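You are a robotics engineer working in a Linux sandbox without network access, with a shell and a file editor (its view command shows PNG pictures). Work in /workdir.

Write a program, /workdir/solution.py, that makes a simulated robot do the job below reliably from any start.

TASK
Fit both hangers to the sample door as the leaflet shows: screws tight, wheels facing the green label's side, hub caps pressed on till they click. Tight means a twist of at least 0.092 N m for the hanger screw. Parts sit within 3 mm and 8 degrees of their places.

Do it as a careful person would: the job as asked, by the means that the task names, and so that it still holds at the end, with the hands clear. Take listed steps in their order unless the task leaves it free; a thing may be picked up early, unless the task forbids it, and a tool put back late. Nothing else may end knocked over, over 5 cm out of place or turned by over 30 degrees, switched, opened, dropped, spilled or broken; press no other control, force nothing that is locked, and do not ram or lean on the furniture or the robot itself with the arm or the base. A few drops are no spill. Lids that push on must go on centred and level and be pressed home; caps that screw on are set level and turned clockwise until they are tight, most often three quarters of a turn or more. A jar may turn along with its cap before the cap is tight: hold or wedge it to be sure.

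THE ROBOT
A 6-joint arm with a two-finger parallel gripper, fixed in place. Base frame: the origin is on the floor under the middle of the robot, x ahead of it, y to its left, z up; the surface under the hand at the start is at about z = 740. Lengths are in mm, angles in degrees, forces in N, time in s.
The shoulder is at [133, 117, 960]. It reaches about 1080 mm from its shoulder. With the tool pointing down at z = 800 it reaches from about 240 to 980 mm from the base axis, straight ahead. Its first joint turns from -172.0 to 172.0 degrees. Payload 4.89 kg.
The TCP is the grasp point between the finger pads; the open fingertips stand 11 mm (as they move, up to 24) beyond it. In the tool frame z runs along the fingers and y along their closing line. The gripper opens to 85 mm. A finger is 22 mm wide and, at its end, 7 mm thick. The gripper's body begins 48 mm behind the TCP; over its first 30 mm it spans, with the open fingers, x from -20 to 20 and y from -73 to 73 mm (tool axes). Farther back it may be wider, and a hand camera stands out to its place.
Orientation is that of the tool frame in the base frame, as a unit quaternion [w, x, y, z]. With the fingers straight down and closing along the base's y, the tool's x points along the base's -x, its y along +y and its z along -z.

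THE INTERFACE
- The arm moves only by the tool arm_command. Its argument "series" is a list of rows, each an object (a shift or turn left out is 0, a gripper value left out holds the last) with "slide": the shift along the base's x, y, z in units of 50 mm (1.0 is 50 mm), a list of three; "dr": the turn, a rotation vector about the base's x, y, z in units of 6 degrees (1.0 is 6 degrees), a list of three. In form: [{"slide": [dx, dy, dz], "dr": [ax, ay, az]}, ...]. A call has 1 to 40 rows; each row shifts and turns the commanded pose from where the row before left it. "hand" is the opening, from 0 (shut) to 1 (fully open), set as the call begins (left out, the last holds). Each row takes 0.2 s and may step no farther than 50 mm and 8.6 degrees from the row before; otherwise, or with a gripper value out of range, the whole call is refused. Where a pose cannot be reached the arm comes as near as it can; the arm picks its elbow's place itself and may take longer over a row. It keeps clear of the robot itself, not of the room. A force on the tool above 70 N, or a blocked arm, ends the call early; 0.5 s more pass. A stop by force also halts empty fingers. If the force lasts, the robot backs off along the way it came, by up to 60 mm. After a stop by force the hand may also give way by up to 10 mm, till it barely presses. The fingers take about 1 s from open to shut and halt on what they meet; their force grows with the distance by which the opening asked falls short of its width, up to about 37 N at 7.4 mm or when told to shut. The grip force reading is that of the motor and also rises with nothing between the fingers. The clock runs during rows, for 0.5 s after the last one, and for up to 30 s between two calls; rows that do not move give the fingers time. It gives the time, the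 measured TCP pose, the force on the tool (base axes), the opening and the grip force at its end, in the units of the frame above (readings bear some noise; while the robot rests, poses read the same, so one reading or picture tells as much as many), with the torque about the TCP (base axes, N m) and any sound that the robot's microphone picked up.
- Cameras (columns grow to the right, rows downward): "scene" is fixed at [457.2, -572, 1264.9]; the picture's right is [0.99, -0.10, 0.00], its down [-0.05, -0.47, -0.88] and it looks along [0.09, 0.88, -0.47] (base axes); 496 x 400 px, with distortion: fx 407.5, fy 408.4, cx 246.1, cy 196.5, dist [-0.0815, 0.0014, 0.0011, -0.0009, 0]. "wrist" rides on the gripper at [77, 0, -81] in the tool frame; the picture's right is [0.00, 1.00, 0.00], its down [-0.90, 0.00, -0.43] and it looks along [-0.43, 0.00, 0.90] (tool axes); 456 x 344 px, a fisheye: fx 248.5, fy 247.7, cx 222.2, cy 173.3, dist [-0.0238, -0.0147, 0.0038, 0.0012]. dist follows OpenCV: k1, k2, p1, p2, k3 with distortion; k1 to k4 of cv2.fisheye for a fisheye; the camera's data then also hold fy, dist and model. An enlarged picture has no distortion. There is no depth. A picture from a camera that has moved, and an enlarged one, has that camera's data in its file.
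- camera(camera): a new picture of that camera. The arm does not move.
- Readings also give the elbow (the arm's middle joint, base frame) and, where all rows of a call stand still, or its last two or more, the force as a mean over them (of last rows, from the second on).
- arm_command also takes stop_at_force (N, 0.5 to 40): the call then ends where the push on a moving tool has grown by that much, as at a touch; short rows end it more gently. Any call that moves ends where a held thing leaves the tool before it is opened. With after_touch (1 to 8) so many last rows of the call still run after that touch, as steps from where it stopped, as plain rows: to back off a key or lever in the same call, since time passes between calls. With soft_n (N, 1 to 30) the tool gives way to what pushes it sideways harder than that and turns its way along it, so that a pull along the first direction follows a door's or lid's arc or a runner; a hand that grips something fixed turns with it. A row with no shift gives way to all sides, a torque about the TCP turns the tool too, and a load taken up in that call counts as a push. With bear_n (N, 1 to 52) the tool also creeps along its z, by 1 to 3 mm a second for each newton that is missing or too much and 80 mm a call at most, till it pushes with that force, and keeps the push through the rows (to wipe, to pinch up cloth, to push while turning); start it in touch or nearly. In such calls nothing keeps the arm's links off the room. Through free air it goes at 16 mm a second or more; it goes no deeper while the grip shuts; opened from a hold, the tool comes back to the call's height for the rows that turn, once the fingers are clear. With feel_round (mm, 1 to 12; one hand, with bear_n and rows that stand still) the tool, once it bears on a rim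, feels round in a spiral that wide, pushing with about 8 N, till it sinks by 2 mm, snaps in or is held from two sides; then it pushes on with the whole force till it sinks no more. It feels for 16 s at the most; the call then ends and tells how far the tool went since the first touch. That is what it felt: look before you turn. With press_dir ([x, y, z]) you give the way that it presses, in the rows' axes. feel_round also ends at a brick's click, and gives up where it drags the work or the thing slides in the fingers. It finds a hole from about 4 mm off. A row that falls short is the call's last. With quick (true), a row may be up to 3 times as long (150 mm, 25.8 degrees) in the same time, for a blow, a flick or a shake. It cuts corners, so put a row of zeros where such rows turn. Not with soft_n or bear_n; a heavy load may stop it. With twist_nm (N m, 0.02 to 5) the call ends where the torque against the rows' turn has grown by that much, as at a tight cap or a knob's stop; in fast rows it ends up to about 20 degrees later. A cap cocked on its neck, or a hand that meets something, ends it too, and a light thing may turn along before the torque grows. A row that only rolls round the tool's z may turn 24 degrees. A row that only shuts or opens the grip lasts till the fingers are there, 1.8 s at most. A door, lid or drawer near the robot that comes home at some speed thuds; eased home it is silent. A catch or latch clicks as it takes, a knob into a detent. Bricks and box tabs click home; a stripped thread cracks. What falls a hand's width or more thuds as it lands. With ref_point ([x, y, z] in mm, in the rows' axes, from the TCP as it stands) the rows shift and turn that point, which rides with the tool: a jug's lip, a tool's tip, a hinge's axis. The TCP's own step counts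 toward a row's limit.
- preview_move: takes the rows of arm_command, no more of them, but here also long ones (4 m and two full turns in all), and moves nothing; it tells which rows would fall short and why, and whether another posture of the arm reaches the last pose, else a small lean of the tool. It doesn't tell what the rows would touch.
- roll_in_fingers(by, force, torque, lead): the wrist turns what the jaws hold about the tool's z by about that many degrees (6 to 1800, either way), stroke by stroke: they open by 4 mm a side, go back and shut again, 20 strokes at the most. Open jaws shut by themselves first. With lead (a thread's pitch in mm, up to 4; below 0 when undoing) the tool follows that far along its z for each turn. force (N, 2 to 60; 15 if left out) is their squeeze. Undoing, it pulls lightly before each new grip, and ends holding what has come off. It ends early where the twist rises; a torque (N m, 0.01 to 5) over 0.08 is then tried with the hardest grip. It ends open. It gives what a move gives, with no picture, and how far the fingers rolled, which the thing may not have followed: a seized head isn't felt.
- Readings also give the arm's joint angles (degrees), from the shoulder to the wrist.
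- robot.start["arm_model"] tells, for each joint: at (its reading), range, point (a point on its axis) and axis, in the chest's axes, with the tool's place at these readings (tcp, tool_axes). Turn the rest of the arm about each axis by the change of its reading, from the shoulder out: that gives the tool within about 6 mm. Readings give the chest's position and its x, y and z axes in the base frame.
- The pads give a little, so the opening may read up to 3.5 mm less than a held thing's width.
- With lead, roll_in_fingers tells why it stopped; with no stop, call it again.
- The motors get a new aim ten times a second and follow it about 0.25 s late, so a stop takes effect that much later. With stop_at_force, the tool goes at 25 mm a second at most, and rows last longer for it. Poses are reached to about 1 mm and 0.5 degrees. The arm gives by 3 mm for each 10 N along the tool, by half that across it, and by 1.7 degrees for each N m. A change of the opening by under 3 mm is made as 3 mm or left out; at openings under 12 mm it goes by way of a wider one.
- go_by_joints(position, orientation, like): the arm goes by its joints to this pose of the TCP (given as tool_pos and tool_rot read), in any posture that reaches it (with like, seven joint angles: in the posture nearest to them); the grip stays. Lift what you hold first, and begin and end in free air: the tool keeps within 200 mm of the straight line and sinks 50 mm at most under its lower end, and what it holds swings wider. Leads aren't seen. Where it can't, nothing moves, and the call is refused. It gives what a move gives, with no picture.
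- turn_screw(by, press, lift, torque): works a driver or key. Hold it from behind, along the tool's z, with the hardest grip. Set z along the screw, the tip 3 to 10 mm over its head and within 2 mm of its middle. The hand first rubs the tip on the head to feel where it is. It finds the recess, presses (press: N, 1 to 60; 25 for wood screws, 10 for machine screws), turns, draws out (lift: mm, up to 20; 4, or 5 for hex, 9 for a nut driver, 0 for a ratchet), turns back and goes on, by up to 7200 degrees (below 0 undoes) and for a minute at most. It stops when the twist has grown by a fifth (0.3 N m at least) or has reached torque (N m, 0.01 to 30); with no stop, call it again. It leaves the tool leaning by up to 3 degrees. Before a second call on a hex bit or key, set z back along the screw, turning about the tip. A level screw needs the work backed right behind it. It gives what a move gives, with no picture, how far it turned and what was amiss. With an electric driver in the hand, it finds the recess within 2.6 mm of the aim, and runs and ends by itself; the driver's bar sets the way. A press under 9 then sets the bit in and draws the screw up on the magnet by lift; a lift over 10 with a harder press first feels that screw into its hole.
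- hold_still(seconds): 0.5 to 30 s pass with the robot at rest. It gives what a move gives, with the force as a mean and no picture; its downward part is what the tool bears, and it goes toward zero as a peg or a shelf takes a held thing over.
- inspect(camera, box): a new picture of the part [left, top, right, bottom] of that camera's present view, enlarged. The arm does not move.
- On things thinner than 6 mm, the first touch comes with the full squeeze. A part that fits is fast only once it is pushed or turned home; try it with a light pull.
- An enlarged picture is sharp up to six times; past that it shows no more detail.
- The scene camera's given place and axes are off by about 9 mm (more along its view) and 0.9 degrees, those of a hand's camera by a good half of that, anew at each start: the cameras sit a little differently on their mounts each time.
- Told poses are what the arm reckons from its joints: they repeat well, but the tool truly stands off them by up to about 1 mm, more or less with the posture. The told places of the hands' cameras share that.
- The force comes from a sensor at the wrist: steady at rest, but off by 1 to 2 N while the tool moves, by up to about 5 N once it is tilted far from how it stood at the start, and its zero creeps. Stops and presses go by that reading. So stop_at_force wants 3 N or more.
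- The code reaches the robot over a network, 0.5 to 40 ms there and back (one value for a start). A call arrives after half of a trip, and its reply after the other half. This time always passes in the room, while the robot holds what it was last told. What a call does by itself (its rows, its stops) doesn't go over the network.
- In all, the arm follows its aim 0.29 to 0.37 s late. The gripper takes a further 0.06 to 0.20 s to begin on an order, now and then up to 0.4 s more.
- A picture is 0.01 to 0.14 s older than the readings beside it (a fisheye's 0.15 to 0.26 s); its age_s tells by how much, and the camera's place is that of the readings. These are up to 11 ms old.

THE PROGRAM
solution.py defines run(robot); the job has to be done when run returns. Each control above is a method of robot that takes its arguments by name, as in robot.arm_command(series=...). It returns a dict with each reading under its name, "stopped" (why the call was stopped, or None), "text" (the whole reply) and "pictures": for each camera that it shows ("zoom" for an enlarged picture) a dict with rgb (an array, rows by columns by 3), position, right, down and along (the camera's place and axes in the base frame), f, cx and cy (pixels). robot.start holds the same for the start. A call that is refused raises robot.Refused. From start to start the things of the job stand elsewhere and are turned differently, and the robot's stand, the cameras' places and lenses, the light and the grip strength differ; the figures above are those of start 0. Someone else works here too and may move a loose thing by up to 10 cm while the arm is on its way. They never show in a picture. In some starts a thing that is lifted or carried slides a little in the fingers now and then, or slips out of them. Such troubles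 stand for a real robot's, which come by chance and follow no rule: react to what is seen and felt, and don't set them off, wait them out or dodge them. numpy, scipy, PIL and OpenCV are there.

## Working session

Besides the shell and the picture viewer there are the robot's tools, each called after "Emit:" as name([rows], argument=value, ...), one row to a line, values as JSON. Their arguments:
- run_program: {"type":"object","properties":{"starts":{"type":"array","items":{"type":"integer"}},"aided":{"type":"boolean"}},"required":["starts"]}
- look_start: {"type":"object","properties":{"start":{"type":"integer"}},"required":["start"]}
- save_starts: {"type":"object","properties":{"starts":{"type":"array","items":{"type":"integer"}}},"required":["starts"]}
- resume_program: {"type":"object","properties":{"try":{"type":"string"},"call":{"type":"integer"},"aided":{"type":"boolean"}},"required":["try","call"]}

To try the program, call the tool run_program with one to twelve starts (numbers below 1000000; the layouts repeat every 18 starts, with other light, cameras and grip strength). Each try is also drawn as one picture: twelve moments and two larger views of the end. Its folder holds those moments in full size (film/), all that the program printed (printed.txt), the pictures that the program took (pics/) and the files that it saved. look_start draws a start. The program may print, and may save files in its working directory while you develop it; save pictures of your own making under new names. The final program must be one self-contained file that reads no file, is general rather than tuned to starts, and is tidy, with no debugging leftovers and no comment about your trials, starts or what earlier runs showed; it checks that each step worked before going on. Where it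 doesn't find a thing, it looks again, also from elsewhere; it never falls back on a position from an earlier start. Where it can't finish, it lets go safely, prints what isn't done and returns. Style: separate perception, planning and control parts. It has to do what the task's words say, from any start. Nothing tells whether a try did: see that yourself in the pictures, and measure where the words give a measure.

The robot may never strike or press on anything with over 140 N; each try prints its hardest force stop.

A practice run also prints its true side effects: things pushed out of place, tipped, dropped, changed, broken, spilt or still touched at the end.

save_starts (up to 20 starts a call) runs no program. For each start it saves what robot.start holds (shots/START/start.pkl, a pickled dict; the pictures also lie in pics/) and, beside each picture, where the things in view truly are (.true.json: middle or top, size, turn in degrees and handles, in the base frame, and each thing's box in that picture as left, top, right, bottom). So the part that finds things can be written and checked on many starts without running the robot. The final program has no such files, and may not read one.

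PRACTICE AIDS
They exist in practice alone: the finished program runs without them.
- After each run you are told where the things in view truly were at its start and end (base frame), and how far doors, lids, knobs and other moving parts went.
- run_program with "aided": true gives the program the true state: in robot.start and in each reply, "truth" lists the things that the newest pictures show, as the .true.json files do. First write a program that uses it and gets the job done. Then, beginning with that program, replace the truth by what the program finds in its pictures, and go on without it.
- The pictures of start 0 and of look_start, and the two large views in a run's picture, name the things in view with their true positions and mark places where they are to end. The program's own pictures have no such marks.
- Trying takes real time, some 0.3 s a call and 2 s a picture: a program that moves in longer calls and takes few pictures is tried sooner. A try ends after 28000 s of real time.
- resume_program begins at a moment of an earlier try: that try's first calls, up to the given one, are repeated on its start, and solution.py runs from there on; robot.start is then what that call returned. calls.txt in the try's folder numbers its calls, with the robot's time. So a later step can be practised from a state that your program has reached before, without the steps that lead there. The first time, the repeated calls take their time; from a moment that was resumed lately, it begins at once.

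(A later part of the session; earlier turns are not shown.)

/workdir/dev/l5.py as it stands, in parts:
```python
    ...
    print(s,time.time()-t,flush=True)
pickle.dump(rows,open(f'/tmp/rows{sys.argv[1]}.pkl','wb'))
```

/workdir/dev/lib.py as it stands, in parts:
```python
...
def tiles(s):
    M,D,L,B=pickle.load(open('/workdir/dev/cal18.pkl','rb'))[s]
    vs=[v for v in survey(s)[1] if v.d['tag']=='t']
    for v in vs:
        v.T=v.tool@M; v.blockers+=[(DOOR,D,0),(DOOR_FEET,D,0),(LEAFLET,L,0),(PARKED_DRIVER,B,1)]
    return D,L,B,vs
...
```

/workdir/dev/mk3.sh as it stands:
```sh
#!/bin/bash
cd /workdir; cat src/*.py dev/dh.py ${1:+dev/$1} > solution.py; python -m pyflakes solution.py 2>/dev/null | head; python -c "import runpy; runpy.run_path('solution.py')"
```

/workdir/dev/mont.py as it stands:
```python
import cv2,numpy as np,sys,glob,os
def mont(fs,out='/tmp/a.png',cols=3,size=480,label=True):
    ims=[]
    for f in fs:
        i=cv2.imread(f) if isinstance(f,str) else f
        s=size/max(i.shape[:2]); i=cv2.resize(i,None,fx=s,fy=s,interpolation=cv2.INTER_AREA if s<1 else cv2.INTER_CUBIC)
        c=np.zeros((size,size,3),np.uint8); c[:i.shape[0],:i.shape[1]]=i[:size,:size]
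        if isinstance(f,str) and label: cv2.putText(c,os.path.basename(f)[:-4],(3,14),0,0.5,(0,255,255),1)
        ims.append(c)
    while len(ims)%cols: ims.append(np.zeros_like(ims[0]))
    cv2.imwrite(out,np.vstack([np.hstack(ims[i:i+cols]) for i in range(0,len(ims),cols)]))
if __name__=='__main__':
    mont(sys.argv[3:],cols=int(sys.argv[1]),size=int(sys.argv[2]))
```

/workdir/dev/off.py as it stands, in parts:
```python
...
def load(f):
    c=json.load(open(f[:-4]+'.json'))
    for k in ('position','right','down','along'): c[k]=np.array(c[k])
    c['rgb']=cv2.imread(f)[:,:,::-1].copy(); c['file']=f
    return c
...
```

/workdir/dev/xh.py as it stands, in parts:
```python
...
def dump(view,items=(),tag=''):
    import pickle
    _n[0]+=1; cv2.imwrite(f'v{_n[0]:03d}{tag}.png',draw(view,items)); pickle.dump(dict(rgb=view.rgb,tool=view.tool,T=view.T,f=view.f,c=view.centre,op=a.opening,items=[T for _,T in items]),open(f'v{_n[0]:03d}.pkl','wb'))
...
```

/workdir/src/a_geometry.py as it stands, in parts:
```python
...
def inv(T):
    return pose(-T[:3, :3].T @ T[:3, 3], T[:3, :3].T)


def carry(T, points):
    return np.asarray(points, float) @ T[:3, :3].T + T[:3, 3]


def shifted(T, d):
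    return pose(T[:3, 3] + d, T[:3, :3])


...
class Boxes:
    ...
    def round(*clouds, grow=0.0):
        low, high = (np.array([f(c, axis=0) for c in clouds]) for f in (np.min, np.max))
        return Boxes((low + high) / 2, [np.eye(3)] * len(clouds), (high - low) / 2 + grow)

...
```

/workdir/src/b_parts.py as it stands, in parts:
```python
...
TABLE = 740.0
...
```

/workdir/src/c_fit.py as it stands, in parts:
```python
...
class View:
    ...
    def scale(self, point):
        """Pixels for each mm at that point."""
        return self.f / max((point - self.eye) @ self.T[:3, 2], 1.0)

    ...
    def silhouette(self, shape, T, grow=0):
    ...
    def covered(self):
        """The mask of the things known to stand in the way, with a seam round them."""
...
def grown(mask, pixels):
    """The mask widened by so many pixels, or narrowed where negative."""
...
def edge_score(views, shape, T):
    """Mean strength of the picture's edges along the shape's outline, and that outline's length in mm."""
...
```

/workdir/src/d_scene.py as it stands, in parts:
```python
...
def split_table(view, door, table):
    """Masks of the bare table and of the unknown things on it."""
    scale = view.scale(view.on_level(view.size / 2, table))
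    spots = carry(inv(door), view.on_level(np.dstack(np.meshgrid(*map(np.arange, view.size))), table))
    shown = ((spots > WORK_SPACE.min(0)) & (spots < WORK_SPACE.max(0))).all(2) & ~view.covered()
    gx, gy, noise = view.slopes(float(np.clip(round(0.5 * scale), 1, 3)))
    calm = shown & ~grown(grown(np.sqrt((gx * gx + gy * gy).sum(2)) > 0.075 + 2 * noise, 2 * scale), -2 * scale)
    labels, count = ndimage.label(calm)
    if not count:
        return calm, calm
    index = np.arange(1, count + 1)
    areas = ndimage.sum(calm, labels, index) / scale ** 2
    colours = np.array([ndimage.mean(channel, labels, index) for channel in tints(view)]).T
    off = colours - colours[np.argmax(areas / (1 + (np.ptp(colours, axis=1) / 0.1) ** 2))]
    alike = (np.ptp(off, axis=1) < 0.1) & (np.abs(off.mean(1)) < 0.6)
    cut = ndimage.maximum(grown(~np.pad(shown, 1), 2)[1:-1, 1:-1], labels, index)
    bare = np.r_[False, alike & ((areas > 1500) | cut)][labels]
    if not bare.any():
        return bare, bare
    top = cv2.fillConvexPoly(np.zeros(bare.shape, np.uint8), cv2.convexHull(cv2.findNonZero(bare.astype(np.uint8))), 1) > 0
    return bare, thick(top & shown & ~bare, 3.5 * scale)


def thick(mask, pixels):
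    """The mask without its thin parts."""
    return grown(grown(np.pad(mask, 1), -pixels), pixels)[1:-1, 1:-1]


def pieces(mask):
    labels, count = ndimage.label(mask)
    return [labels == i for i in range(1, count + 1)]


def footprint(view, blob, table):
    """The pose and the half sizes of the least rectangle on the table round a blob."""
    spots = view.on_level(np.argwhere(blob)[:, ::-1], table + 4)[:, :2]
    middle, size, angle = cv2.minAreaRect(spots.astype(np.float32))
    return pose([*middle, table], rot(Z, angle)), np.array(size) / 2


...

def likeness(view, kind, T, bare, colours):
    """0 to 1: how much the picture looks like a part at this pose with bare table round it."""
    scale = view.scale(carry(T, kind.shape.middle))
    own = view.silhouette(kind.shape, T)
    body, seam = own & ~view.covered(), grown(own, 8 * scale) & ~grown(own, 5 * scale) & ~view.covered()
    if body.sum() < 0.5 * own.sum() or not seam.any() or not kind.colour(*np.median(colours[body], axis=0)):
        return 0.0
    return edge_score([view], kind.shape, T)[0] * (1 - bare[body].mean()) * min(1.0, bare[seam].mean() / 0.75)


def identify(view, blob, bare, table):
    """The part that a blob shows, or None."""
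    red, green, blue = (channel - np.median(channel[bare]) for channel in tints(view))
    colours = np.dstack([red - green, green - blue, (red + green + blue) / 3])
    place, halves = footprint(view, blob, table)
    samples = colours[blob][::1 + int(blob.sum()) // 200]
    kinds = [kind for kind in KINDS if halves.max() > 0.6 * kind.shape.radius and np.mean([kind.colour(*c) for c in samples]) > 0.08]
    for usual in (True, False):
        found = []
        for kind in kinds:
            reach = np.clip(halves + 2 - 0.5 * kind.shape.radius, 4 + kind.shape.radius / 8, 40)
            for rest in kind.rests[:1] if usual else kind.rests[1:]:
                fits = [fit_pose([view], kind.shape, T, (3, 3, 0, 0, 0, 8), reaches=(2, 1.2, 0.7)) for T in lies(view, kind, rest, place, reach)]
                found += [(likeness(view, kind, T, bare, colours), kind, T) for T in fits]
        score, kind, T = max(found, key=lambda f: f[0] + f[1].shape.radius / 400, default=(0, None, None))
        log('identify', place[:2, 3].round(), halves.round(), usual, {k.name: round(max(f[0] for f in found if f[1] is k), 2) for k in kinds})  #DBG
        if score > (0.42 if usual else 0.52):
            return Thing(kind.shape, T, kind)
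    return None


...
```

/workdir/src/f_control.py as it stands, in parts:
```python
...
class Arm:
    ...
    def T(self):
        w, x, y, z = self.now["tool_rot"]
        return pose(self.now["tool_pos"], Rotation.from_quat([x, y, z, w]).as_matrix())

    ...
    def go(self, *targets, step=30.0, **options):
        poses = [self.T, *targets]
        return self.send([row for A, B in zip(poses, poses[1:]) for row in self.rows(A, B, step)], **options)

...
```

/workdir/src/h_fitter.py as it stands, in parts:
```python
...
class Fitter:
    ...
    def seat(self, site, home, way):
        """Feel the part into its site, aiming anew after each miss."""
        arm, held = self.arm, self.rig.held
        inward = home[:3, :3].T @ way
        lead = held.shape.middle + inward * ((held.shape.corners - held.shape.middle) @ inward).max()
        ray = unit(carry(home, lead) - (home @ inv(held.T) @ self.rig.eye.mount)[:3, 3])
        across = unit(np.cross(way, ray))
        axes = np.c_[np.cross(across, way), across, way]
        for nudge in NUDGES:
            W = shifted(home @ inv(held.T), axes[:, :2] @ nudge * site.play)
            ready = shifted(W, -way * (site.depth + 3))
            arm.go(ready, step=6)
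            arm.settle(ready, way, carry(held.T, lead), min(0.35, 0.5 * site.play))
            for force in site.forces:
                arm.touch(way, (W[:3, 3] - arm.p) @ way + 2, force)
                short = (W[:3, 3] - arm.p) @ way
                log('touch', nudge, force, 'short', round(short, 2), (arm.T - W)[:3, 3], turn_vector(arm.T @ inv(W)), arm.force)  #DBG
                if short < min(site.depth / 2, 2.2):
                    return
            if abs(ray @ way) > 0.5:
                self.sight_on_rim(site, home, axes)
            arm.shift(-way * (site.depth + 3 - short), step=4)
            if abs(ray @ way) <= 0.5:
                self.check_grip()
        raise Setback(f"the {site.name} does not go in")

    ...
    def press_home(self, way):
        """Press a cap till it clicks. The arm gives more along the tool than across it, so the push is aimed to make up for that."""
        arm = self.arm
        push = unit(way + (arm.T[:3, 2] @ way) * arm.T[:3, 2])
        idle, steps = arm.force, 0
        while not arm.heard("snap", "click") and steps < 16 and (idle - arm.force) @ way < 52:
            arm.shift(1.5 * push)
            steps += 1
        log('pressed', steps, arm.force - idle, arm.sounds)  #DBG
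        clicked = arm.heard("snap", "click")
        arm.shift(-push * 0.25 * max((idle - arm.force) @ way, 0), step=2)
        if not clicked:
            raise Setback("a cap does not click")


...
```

View /tmp/a.png

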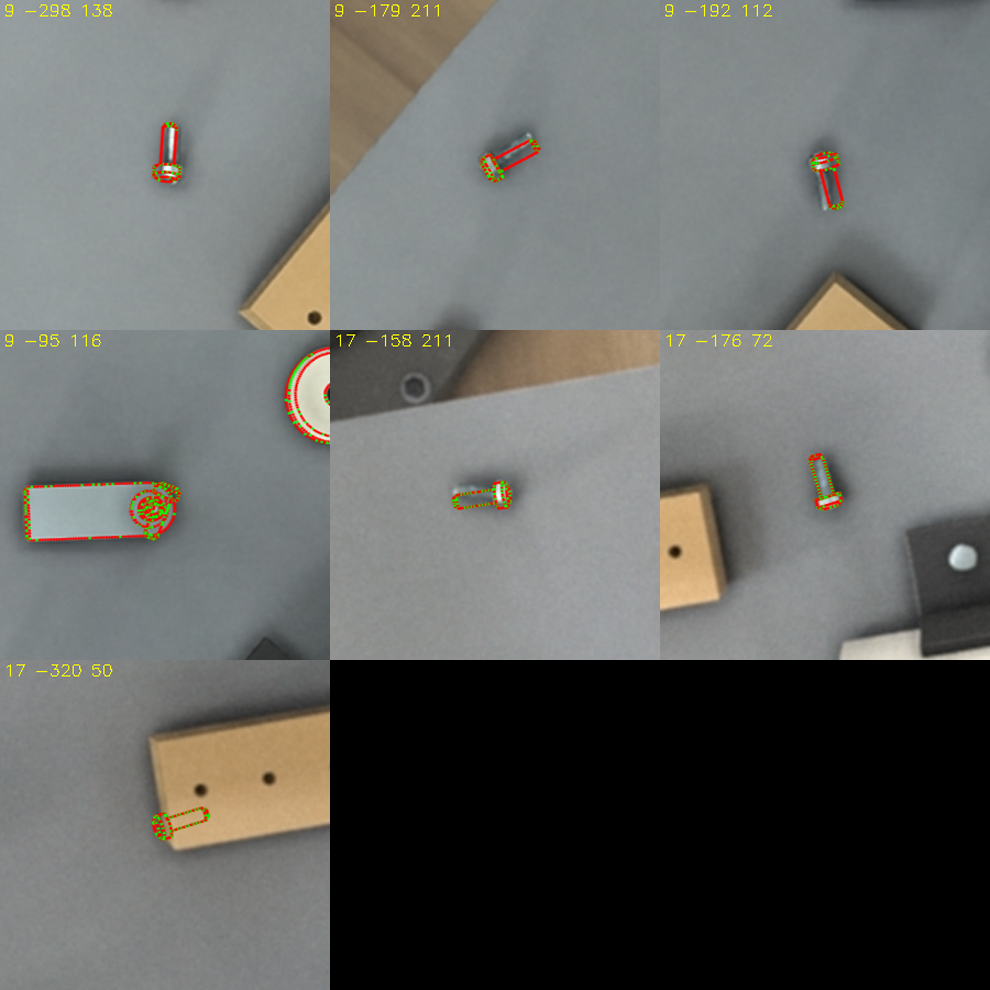

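```bash
cd /workdir/dev && cat > l11.py <<'E'
from lib import *
rows=[]
for s in map(int,sys.argv[1:]):
    D,L,B,vs=tiles(s)
    for i,v in enumerate(vs):
        bare,th=split_table(v,D,TABLE)
        for b in pieces(th):
            if grown(b,4)[[0,-1]].any() or grown(b,4)[:,[0,-1]].any(): continue
            P,h=footprint(v,b,TABLE)
            x=identify(v,b,bare,TABLE) if h.max()<75 else None
            if x:
                sc=v.scale(x.middle); own=v.silhouette(x.shape,x.T); cov=v.covered()
                seam=grown(own,8*sc)&~grown(own,5*sc)&~cov
                e=edge_score([v],x.shape,x.T)[0]
                rows.append((s,x.kind.name,*carry(inv(D),x.middle)[:2].round().tolist(),int(np.argmax([r[2,:3]@x.T[2,:3] for r in x.kind.rests])),round(e,2),round(float(bare[own&~cov].mean()),2),round(float(bare[seam].mean()),2),round(float(grown(own,5*sc)[b].mean()),2),round(float(b[own&~cov].mean()),2)))
pickle.dump(rows,open(f'/tmp/rows{sys.argv[1]}.pkl','wb'))
E
(python l11.py 0 1 2 3 4 5 6 7 8 & python l11.py 9 10 11 12 13 14 15 16 17; wait); python - <<'E'
import pickle,numpy as np
r=pickle.load(open('/tmp/rows0.pkl','rb'))+pickle.load(open('/tmp/rows9.pkl','rb'))
print(len(r))
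ok=[x for x in r if x[8]>0.93 and x[7]>0.93]
for k in ('bracket','screw','post','wheel','cap'):
    e=np.array([x[5] for x in ok if x[1]==k]); print(k,len(e),np.percentile(e,[0,10,50,100]))
print('s kind x y rest edge barein seam explained filled')
for x in r:
    if x not in ok: print(*x)
E
```

```text
322
bracket 46 [0.77 0.81 0.83 0.87]
screw 38 [0.5   0.537 0.61  0.76 ]
post 1 [0.64 0.64 0.64 0.64]
wheel 4 [0.7   0.706 0.785 0.88 ]
cap 8 [0.8   0.807 0.815 0.84 ]
s kind x y rest edge barein seam explained filled
0 screw -297.0 189.0 0 0.64 0.0 0.89 0.92 1.0
0 screw -362.0 134.0 0 0.66 0.02 0.84 0.89 0.98
0 screw 50.0 209.0 0 0.66 0.0 0.93 0.94 1.0
0 screw 52.0 209.0 0 0.69 0.0 0.84 0.88 1.0
0 post 63.0 103.0 0 0.78 0.0 0.74 0.92 1.0
0 wheel 355.0 36.0 0 0.91 0.0 0.84 0.96 1.0
0 post 258.0 -111.0 0 0.75 0.0 0.72 0.92 1.0
0 post 257.0 -112.0 0 0.74 0.0 0.68 0.91 1.0
0 wheel 190.0 -82.0 0 0.91 0.0 0.83 0.95 1.0
0 screw 7.0 -123.0 0 0.53 0.03 0.8 0.86 0.96
0 screw 6.0 -121.0 0 0.61 0.0 0.93 0.97 1.0
0 cap -108.0 -156.0 0 0.87 0.0 0.88 0.94 1.0
0 cap -37.0 -65.0 0 0.84 0.0 0.89 0.95 1.0
0 post -471.0 -109.0 0 0.49 0.0 0.83 0.5 1.0
1 screw -227.0 159.0 0 0.53 0.07 0.93 0.94 0.9
1 wheel -79.0 88.0 0 0.86 0.0 0.81 0.93 1.0
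1 cap -30.0 63.0 0 0.8 0.0 0.85 0.9 1.0
1 screw -228.0 158.0 0 0.51 0.01 0.93 0.94 0.98
1 screw -186.0 99.0 0 0.56 0.0 0.92 0.93 1.0
1 post 173.0 232.0 0 0.64 0.0 0.66 0.97 1.0
1 wheel 147.0 133.0 0 0.88 0.0 0.88 0.97 1.0
1 cap 19.0 42.0 0 0.81 0.0 0.93 0.97 1.0
1 cap -29.0 63.0 0 0.81 0.0 0.85 0.93 1.0
1 bracket 437.0 255.0 3 0.59 0.0 0.69 0.66 0.38
1 screw 51.0 -26.0 0 0.53 0.03 0.78 0.18 0.93
1 screw -284.0 -109.0 0 0.49 0.02 0.91 0.93 0.96
1 post -471.0 -108.0 0 0.49 0.02 0.85 0.49 0.97
2 screw -155.0 200.0 0 0.57 0.01 0.9 0.94 0.99
2 screw -121.0 176.0 0 0.63 0.0 0.92 0.94 1.0
2 screw -100.0 136.0 0 0.61 0.0 0.9 0.93 1.0
2 post -56.0 75.0 0 0.67 0.0 0.87 0.97 1.0
2 wheel -241.0 180.0 0 0.89 0.0 0.85 0.95 1.0
2 cap -179.0 71.0 0 0.84 0.0 0.9 0.96 1.0
2 cap 43.0 209.0 0 0.83 0.0 0.9 0.95 1.0
2 post -56.0 75.0 0 0.75 0.0 0.81 0.94 1.0
2 post 208.0 -85.0 0 0.71 0.0 0.77 0.93 1.0
2 wheel 26.0 -41.0 0 0.89 0.0 0.69 0.93 1.0
2 post -471.0 -110.0 0 0.49 0.02 0.85 0.48 0.97
3 screw -60.0 169.0 0 0.51 0.07 0.93 0.94 0.92
3 cap -125.0 218.0 0 0.84 0.0 0.91 0.98 1.0
3 screw -118.0 144.0 0 0.59 0.02 0.86 0.9 0.98
3 wheel -213.0 170.0 0 0.89 0.0 0.8 0.94 1.0
3 screw -223.0 125.0 0 0.59 0.0 0.89 0.91 1.0
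3 post 135.0 154.0 0 0.69 0.0 0.7 0.91 1.0
3 screw 48.0 154.0 0 0.56 0.02 0.88 0.92 0.97
3 cap 122.0 88.0 0 0.85 0.0 0.89 0.94 1.0
3 post 296.0 53.0 0 0.72 0.0 0.79 0.94 1.0
3 wheel 245.0 -1.0 0 0.89 0.0 0.93 0.98 1.0
3 post -470.0 -111.0 0 0.46 0.04 0.87 0.48 0.96
4 cap -209.0 162.0 0 0.81 0.0 0.92 0.97 1.0
4 screw -394.0 94.0 0 0.55 0.0 0.9 0.93 1.0
4 screw -84.0 212.0 0 0.52 0.06 0.85 0.91 0.92
4 screw -123.0 204.0 0 0.56 0.0 0.93 0.95 1.0
4 wheel -20.0 104.0 0 0.86 0.0 0.89 0.97 1.0
4 wheel -115.0 140.0 0 0.88 0.0 0.81 0.94 1.0
4 cap -209.0 162.0 0 0.84 0.0 0.87 0.94 1.0
4 screw -129.0 97.0 0 0.5 0.04 0.88 0.92 0.96
4 wheel -20.0 103.0 0 0.88 0.0 0.81 0.94 1.0
4 post 302.0 -49.0 0 0.7 0.0 0.88 0.97 1.0
4 post 208.0 -76.0 0 0.65 0.0 0.89 0.97 1.0
4 post -471.0 -102.0 0 0.47 0.04 0.71 0.5 0.96
5 cap -363.0 103.0 0 0.82 0.0 0.88 0.94 1.0
5 post -65.0 103.0 0 0.69 0.0 0.84 0.96 1.0
5 screw -180.0 123.0 0 0.56 0.03 0.9 0.92 0.97
5 wheel -181.0 -71.0 0 0.85 0.0 0.9 0.98 1.0
5 post 184.0 192.0 0 0.64 0.0 0.71 0.91 1.0
5 wheel 101.0 153.0 0 0.88 0.0 0.82 0.95 1.0
5 cap 96.0 78.0 0 0.82 0.0 0.88 0.96 1.0
5 wheel -180.0 -69.0 0 0.88 0.0 0.91 0.98 1.0
5 post -472.0 -105.0 0 0.46 0.03 0.85 0.5 0.97
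6 wheel -249.0 157.0 0 0.85 0.0 0.88 0.97 1.0
6 cap -307.0 113.0 0 0.86 0.0 0.84 0.92 1.0
6 screw -39.0 153.0 0 0.62 0.0 0.79 0.84 1.0
6 screw -129.0 155.0 0 0.59 0.01 0.9 0.93 0.99
6 wheel -248.0 157.0 0 0.9 0.0 0.74 0.91 1.0
6 screw -87.0 91.0 0 0.6 0.0 0.79 0.85 1.0
6 screw -230.0 6.0 0 0.61 0.01 0.78 0.82 0.99
6 post 134.0 175.0 0 0.71 0.0 0.52 0.87 1.0
6 screw -36.0 149.0 0 0.6 0.01 0.83 0.88 0.98
6 wheel 250.0 24.0 0 0.9 0.0 0.74 0.94 1.0
6 wheel 251.0 25.0 0 0.9 0.0 0.7 0.92 1.0
6 post 32.0 -57.0 0 0.77 0.0 0.73 0.93 1.0
6 cap -32.0 -27.0 0 0.83 0.0 0.67 0.9 1.0
6 screw -230.0 2.0 0 0.64 0.0 0.86 0.89 1.0
6 post -471.0 -108.0 0 0.53 0.0 0.82 0.5 1.0
7 cap -400.0 7.0 0 0.83 0.0 0.86 0.93 1.0
7 wheel -86.0 172.0 0 0.89 0.0 0.77 0.94 1.0
7 screw -201.0 150.0 0 0.61 0.0 0.91 0.94 1.0
7 wheel -105.0 89.0 0 0.9 0.0 0.78 0.94 1.0
7 screw -77.0 -70.0 0 0.62 0.0 0.7 0.84 0.99
7 post 217.0 178.0 0 0.69 0.0 0.68 0.91 1.0
7 cap 171.0 189.0 0 0.85 0.0 0.89 0.95 1.0
7 screw -22.0 157.0 0 0.59 0.04 0.91 0.93 0.94
7 post 192.0 57.0 0 0.73 0.0 0.66 0.91 1.0
7 screw 68.0 63.0 0 0.62 0.0 0.84 0.89 1.0
7 screw -79.0 -73.0 0 0.62 0.0 0.91 0.94 1.0
7 post -474.0 -107.0 0 0.49 0.03 0.74 0.48 0.97
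7 cap -400.0 9.0 0 0.81 0.0 0.91 0.95 1.0
8 cap -33.0 218.0 0 0.84 0.0 0.93 0.97 1.0
8 screw -30.0 149.0 0 0.58 0.08 0.85 0.89 0.92
8 screw -98.0 127.0 0 0.66 0.0 0.91 0.93 1.0
8 wheel 3.0 64.0 0 0.89 0.0 0.88 0.97 1.0
8 post 237.0 127.0 0 0.68 0.0 0.81 0.94 1.0
8 post 200.0 51.0 0 0.71 0.0 0.73 0.92 1.0
8 wheel 4.0 64.0 0 0.9 0.0 0.86 0.96 1.0
8 cap 71.0 43.0 0 0.84 0.0 0.89 0.95 1.0
8 post 238.0 127.0 0 0.75 0.0 0.9 0.97 1.0
8 wheel -53.0 -75.0 0 0.9 0.0 0.87 0.96 1.0
8 post -471.0 -106.0 0 0.51 0.01 0.85 0.5 0.99
9 screw -293.0 141.0 0 0.6 0.0 0.91 0.93 1.0
9 screw 59.0 86.0 0 0.59 0.0 0.9 0.93 1.0
9 wheel -28.0 93.0 0 0.88 0.0 0.78 0.94 1.0
9 post -115.0 131.0 0 0.67 0.0 0.63 0.89 1.0
9 screw -174.0 209.0 0 0.54 0.02 0.84 0.87 0.98
9 cap -242.0 181.0 0 0.85 0.0 0.86 0.94 1.0
9 screw -196.0 107.0 0 0.56 0.01 0.88 0.92 0.98
9 screw -291.0 137.0 0 0.56 0.01 0.93 0.95 0.99
9 cap -211.0 -50.0 0 0.86 0.0 0.92 0.97 1.0
9 screw 61.0 82.0 0 0.56 0.05 0.78 0.84 0.93
9 wheel 48.0 37.0 0 0.9 0.0 0.84 0.97 1.0
9 wheel -27.0 93.0 0 0.9 0.0 0.73 0.9 1.0
9 screw -101.0 114.0 0 0.58 0.0 0.78 0.95 1.0
9 post 306.0 148.0 0 0.68 0.0 0.7 0.92 1.0
9 cap -210.0 -48.0 0 0.86 0.0 0.86 0.94 1.0
9 post -471.0 -106.0 0 0.48 0.02 0.8 0.51 0.98
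10 screw -47.0 113.0 0 0.61 0.02 0.93 0.95 0.98
10 wheel -175.0 157.0 0 0.89 0.0 0.91 0.98 1.0
10 screw -273.0 137.0 0 0.59 0.02 0.91 0.93 0.97
10 post 171.0 143.0 0 0.64 0.0 0.87 0.97 1.0
10 screw 31.0 117.0 0 0.62 0.0 0.93 0.96 0.99
10 post 221.0 -37.0 0 0.63 0.0 0.89 0.98 1.0
10 wheel 43.0 62.0 0 0.89 0.0 0.9 0.98 1.0
10 post 221.0 -36.0 0 0.68 0.0 0.79 0.94 1.0
10 post -472.0 -99.0 3 0.61 0.07 0.7 0.51 0.93
11 screw -316.0 171.0 0 0.6 0.01 0.87 0.9 0.99
11 screw -351.0 50.0 0 0.62 0.02 0.88 0.92 0.98
11 cap -77.0 185.0 0 0.85 0.0 0.88 0.96 1.0
11 post -64.0 117.0 0 0.69 0.0 0.64 0.89 1.0
11 screw -186.0 187.0 0 0.58 0.0 0.87 0.9 1.0
11 wheel 172.0 187.0 0 0.89 0.0 0.85 0.96 1.0
11 post 283.0 96.0 0 0.7 0.0 0.79 0.94 1.0
11 screw 73.0 108.0 0 0.57 0.03 0.84 0.86 0.96
11 post -62.0 117.0 0 0.71 0.16 0.71 0.9 0.84
11 post 284.0 96.0 0 0.76 0.0 0.67 0.9 1.0
11 wheel 149.0 -133.0 0 0.9 0.0 0.84 0.96 1.0
11 cap 12.0 -127.0 0 0.85 0.0 0.84 0.94 1.0
11 post -471.0 -108.0 0 0.48 0.0 0.83 0.51 1.0
12 wheel -230.0 136.0 0 0.87 0.0 0.91 0.97 1.0
12 screw -310.0 179.0 0 0.72 0.0 0.91 0.94 1.0
12 cap 39.0 119.0 0 0.84 0.0 0.92 0.98 1.0
12 screw -196.0 164.0 0 0.62 0.01 0.9 0.91 0.98
12 screw -61.0 62.0 0 0.66 0.0 0.91 0.94 1.0
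12 wheel -230.0 136.0 0 0.91 0.0 0.77 0.93 1.0
12 screw -149.0 90.0 0 0.6 0.01 0.87 0.91 0.99
12 wheel 56.0 211.0 0 0.91 0.0 0.78 0.94 1.0
12 post 220.0 25.0 0 0.72 0.0 0.73 0.93 1.0
12 cap 39.0 119.0 0 0.85 0.0 0.88 0.96 1.0
12 post 25.0 66.0 0 0.78 0.0 0.68 0.9 1.0
12 screw -62.0 60.0 0 0.62 0.05 0.81 0.81 0.94
12 post 219.0 26.0 0 0.77 0.0 0.61 0.9 1.0
12 cap 21.0 -76.0 0 0.86 0.0 0.85 0.94 1.0
12 cap 21.0 -76.0 0 0.87 0.0 0.92 0.97 1.0
12 screw -148.0 91.0 0 0.62 0.02 0.89 0.93 0.97
12 post -472.0 -107.0 0 0.51 0.01 0.83 0.5 0.99
13 cap -318.0 119.0 0 0.81 0.0 0.85 0.92 1.0
13 post 9.0 53.0 0 0.68 0.0 0.83 0.95 1.0
13 cap -192.0 145.0 0 0.84 0.0 0.77 0.84 1.0
13 screw -55.0 76.0 0 0.61 0.01 0.91 0.95 0.99
13 post 44.0 203.0 0 0.67 0.0 0.83 0.95 1.0
13 post 8.0 53.0 0 0.75 0.0 0.85 0.96 1.0
13 screw -57.0 76.0 0 0.62 0.03 0.85 0.87 0.93
13 wheel 254.0 -72.0 0 0.86 0.0 0.92 0.98 1.0
13 wheel 255.0 -70.0 0 0.87 0.0 0.87 0.97 1.0
13 wheel 53.0 -51.0 0 0.89 0.0 0.78 0.94 1.0
13 post -471.0 -106.0 0 0.47 0.02 0.86 0.49 0.98
14 wheel 26.0 123.0 0 0.83 0.0 0.88 0.97 1.0
14 screw -57.0 121.0 0 0.59 0.01 0.82 0.86 0.98
14 cap -164.0 162.0 0 0.85 0.0 0.75 0.84 1.0
14 screw -15.0 56.0 0 0.62 0.0 0.87 0.92 0.98
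14 cap -81.0 47.0 0 0.83 0.0 0.93 0.97 1.0
14 post 168.0 178.0 0 0.7 0.0 0.68 0.88 1.0
14 wheel 27.0 123.0 0 0.88 0.0 0.81 0.94 1.0
14 screw -15.0 56.0 0 0.71 0.0 0.85 0.88 0.99
14 cap -82.0 47.0 0 0.84 0.0 0.9 0.95 1.0
14 post 303.0 186.0 0 0.69 0.0 0.77 0.93 1.0
14 wheel -9.0 -79.0 0 0.9 0.0 0.76 0.93 1.0
14 wheel -9.0 -80.0 0 0.89 0.0 0.91 0.97 1.0
14 post -471.0 -107.0 0 0.46 0.04 0.85 0.5 0.96
15 screw -304.0 151.0 0 0.59 0.0 0.92 0.94 1.0
15 wheel -89.0 180.0 0 0.9 0.0 0.8 0.94 1.0
15 wheel -134.0 114.0 0 0.91 0.0 0.77 0.93 1.0
15 screw -240.0 128.0 0 0.6 0.0 0.84 0.87 1.0
15 screw -184.0 71.0 0 0.58 0.0 0.83 0.88 0.99
15 post 59.0 171.0 0 0.81 0.0 0.67 0.89 1.0
15 cap 229.0 75.0 0 0.85 0.0 0.92 0.97 1.0
15 cap 61.0 52.0 0 0.85 0.0 0.88 0.94 1.0
15 cap 228.0 75.0 0 0.85 0.0 0.92 0.96 1.0
15 post 285.0 -55.0 0 0.74 0.0 0.72 0.9 1.0
15 post -471.0 -107.0 0 0.49 0.02 0.84 0.51 0.97
16 cap -34.0 154.0 0 0.85 0.0 0.89 0.94 1.0
16 wheel -115.0 166.0 0 0.91 0.0 0.79 0.94 1.0
16 cap -180.0 152.0 0 0.87 0.0 0.75 0.84 1.0
16 screw -246.0 180.0 0 0.65 0.01 0.86 0.89 0.99
16 screw -136.0 109.0 0 0.66 0.01 0.87 0.92 0.99
16 post 219.0 205.0 0 0.72 0.0 0.74 0.94 1.0
16 post 175.0 141.0 0 0.73 0.0 0.72 0.92 1.0
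16 screw 107.0 130.0 0 0.64 0.02 0.77 0.81 0.97
16 cap -33.0 154.0 0 0.86 0.0 0.82 0.91 1.0
16 screw -49.0 72.0 0 0.57 0.0 0.92 0.94 1.0
16 wheel 239.0 -56.0 0 0.91 0.0 0.8 0.95 1.0
16 post -472.0 -108.0 0 0.51 0.02 0.79 0.5 0.98
17 screw -164.0 212.0 0 0.57 0.02 0.78 0.85 0.97
17 cap -91.0 160.0 0 0.84 0.0 0.89 0.96 1.0
17 wheel -88.0 110.0 0 0.88 0.0 0.76 0.93 1.0
17 screw -176.0 78.0 0 0.65 0.01 0.85 0.88 0.98
17 screw -240.0 -21.0 0 0.49 0.04 0.88 0.9 0.96
17 cap -9.0 204.0 0 0.83 0.0 0.9 0.95 1.0
17 post 40.0 98.0 0 0.71 0.0 0.81 0.94 1.0
17 wheel 228.0 -32.0 0 0.84 0.0 0.9 0.97 1.0
17 wheel 227.0 -30.0 0 0.88 0.0 0.8 0.94 1.0
17 post 53.0 -103.0 0 0.73 0.0 0.77 0.93 1.0
17 screw -239.0 -24.0 0 0.55 0.0 0.93 0.95 1.0
17 screw -400.0 -89.0 0 0.58 0.01 0.83 0.86 0.97
17 post -475.0 -106.0 0 0.47 0.03 0.75 0.48 0.96
17 screw -314.0 51.0 0 0.49 0.0 0.71 0.86 1.0
```

```bash
cd /workdir && python - <<'E'
import re
p='src/d_scene.py'; s=open(p).read()
s=s.replace("""    return bare, thick(top & shown & ~bare, 3.5 * scale)""","""    return bare, thick(grown(top, -5 * scale) & shown & ~bare, 3.5 * scale)""")
s=s.replace('''def likeness(view, kind, T, bare, colours):
    """0 to 1: how much the picture looks like a part at this pose with bare table round it."""''','''def likeness(view, kind, T, blob, bare, colours):
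    """0 to 1: how much a blob looks like a part at this pose with bare table round it."""''')
s=s.replace("""    return edge_score([view], kind.shape, T)[0] * (1 - bare[body].mean()) * min(1.0, bare[seam].mean() / 0.75)""",
"""    whole = grown(own, 5 * scale)[blob].mean() > 0.72
    return edge_score([view], kind.shape, T)[0] * (1 - bare[body].mean()) * min(1.0, bare[seam].mean() / 0.6) - 0.17 * (not whole)""")
s=s.replace("likeness(view, kind, T, bare, colours), kind, T)","likeness(view, kind, T, blob, bare, colours), kind, T)")
open(p,'w').write(s)
p='src/h_fitter.py'; s=open(p).read()
s=s.replace("""        idle, steps = arm.force, 0
        while not arm.heard""","""        idle, steps = arm.force, 0
        while not arm.heard""")
s=s.replace("""            ready = shifted(W, -way * (site.depth + 3))
            arm.go(ready, step=6)
""","""            ready = shifted(W, -way * (site.depth + 3))
            arm.go(ready, step=6)
            arm.sounds.clear()
""")
open(p,'w').write(s)
E
dev/mk3.sh
```

```text
(no output)
```

Emit:
run_program(starts=[2])

```text
start 2: the program ran to its end; ended at 1524 s after 1079 calls; force stops 0; side effects: none; picture: runs/040_start2/film.png
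truly, at the start (base frame, mm): hanger bracket middle [555.0, 429.0, 753.0], turned 4.0 degrees; axle post middle [670.0, 418.0, 755.0], turned 43.0 degrees; nylon wheel middle [405.0, -31.0, 745.0], turned 131.0 degrees; hanger bracket middle [620.0, 513.0, 753.0], turned -60.0 degrees; axle post middle [509.0, 154.0, 755.0], turned 47.0 degrees; hanger screw middle [384.0, 55.0, 743.0], turned 45.0 degrees; hanger screw middle [409.0, 87.0, 743.0], turned 139.0 degrees; hub cap middle [513.0, 31.0, 745.0], turned -68.0 degrees; hanger screw middle [449.0, 111.0, 744.0], turned -75.0 degrees; hub cap middle [376.0, 253.0, 745.0], turned -39.0 degrees; electric cross screwdriver middle [749.0, -76.0, 899.0], turned -105.0 degrees; screw block middle [520.0, -60.0, 750.0], turned -90.0 degrees; way bar (green end pushed in: it drives in; red: o middle [744.0, -74.0, 848.0], slid to 5.0 (shut -5.0, open 5.0); rubber door stop middle [535.0, -260.0, 750.0], turned -90.0 degrees; tool block middle [750.0, -76.0, 775.0], turned -105.0 degrees; pull handle middle [660.0, -260.0, 750.0], turned -2.0 degrees
truly, at the end (base frame, mm): hanger bracket middle [585.0, 325.0, 855.0], turned -90.0 degrees; axle post middle [574.0, 326.0, 872.0], turned -90.0 degrees; nylon wheel middle [570.0, 95.0, 888.0], turned 86.0 degrees; hanger bracket middle [585.0, 95.0, 855.0], turned -90.0 degrees; axle post middle [573.0, 95.0, 871.0], turned -90.0 degrees; nylon wheel middle [571.0, 326.0, 888.0], turned -90.0 degrees; hanger screw middle [585.0, 67.0, 839.0], turned -113.0 degrees; hanger screw middle [585.0, 123.0, 839.0], turned 44.0 degrees; hub cap middle [559.0, 95.0, 888.0], turned 91.0 degrees; hanger screw middle [585.0, 297.0, 839.0], turned -103.0 degrees; hanger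 screw middle [585.0, 353.0, 839.0], turned 74.0 degrees; hub cap middle [560.0, 326.0, 889.0], turned -89.0 degrees; electric cross screwdriver middle [747.0, -74.0, 899.0], turned -105.0 degrees; screw block middle [520.0, -60.0, 750.0], turned -90.0 degrees; way bar (green end pushed in: it drives in; red: o middle [744.0, -73.0, 848.0], slid to 5.0 (shut -5.0, open 5.0); electric cross screwdriver shaft middle [749.0, -76.0, 795.0], turned to -8969.0 degrees (shut 0.0, open 360.0)
truly, parts that move: way bar (green end pushed in: it drives in; red: o slides from -5 (shut) to 5 (open) mm: 5 at the start, 5 to 5 on the way, 5 at the end; electric cross screwdriver shaft turns from 0 (shut) to 360 (open) degrees: -0 at the start, -8969 to -0 on the way, -8969 at the end; fittings box lid flap turns from 90 (shut) to 0 (open) degrees: 0 at the start, 0 to 0 on the way, 0 at the end; fittings box left lid wing turns from 90 (shut) to 0 (open) degrees: 0 at the start, 0 to 0 on the way, 0 at the end; fittings box lid turns from 90 (shut) to 0 (open) degrees: 0 at the start, 0 to 0 on the way, 0 at the end
940] touch (0, 0) 3 short 4.82 [-4.82  0.1   0.73] [-0.31  0.05  0.11] [ 0.17 -2.07 -1.03]
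[942] touch (0, 0) 5 short 1.42 [-1.42  0.3   0.33] [-0.26  0.05  0.01] [-0.06 -1.77  0.37]
[958] pressed 16 [-48.04  -2.53  16.53] []
[960] SETBACK a cap does not click None []
[970] ==== install left cap
[975] examined [334. 251. 740.] []
[980] lie cap [(93, np.float64(0.64)), (10, np.float64(0.36)), (57, np.float64(0.6))]
[980] holds cap [124. 147. -96.] 330 {'lean': 38, 'az': -180, 'camup': True, 'w': 16, 'op': 28.0, 'cost': 1.7} staging None
[985] last look [-0.23  0.1   0.  ] 0.0 [ 0.72 96.9 ]
[991] table -0.28 rise 1.35
[993] gripped 15.5 [-0.12  0.03 -0.43]
[996] in hand [0.82 0.82 0.82] 0 [(np.float64(0.04), np.float64(0.0)), (np.float64(0.02), np.float64(-0.3)), (np.float64(0.02), np.float64(-0.3))]
[1005] in hand [0.78 0.78 0.78] 0 [(np.float64(0.0), np.float64(-0.0)), (np.float64(-0.02), np.float64(-0.4)), (np.float64(-0.02), np.float64(-0.4))]
[1005] host [-0.18  0.46 -1.26] [  0.6 346.3] q [32.5, 26.7, 0.0, 133.2, 207.1, 114.9, 21.3]
[1008] touch (0, 0) 3 short 0.98 [-0.98  0.41  0.77] [ 0.05  0.05 -0.35] [ 0.16 -1.43 -1.1 ]
[1019]    ! arm_command None ['heard: snap']
[1019] pressed 11 [-28.86  -0.37  11.4 ] ['heard: snap']
[1026] check left cap 0.74 short 0.74 [-0.61  0.41  0.08] [-0.01 -0.93 -0.3 ]
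[1026] ==== install right cap
[1035] lie cap [(115, np.float64(0.72)), (8, np.float64(0.35)), (67, np.float64(0.65))]
[1035] holds cap [-179.   71.  -96.] 86 {'lean': 38, 'az': -90, 'camup': True, 'w': 16, 'op': 28.0, 'cost': 2.3} staging None
[1039] last look [ 0.19 -0.26  0.  ] 0.0 [ 0.76 96.92]
[1043] table -0.28 rise 1.35
[1045] gripped 15.8 [ 0.18  0.05 -0.27]
[1048] in hand [0.83 0.84 0.83] 0 [(np.float64(0.16), np.float64(-0.0)), (np.float64(0.09), np.float64(-1.0)), (np.float64(0.01), np.float64(-2.2))]
[1057] in hand [0.8 0.8 0.8] 0 [(np.float64(-0.03), np.float64(0.0)), (np.float64(-0.08), np.float64(-0.8)), (np.float64(-0.02), np.float64(0.2))]
[1057] host [-0.43  0.13 -0.75] [  0.63 358.44] q [8.1, 28.0, 0.0, 148.6, 230.7, 114.4, -19.3]
[1063] touch (0, 0) 3 short 5.16 [-5.16  0.51 -0.56] [ 0.26 -0.03 -0.06] [ 0.12 -1.3  -0.14]
[1065] touch (0, 0) 5 short 1.06 [-1.06  0.31  0.04] [ 0.26 -0.03 -0.06] [-1.66 -1.61  1.12]
[1072]    ! arm_command None ['heard: snap']
[1072] pressed 7 [-19.04   1.01   8.78] ['heard: snap']
[1079] check right cap 0.75 short 2.1 [-1.83 -0.22  0.11] [ 0.02 -1.92 -0.12]
Both hangers are fitted.
[1079] real 1329 cpu 106
```

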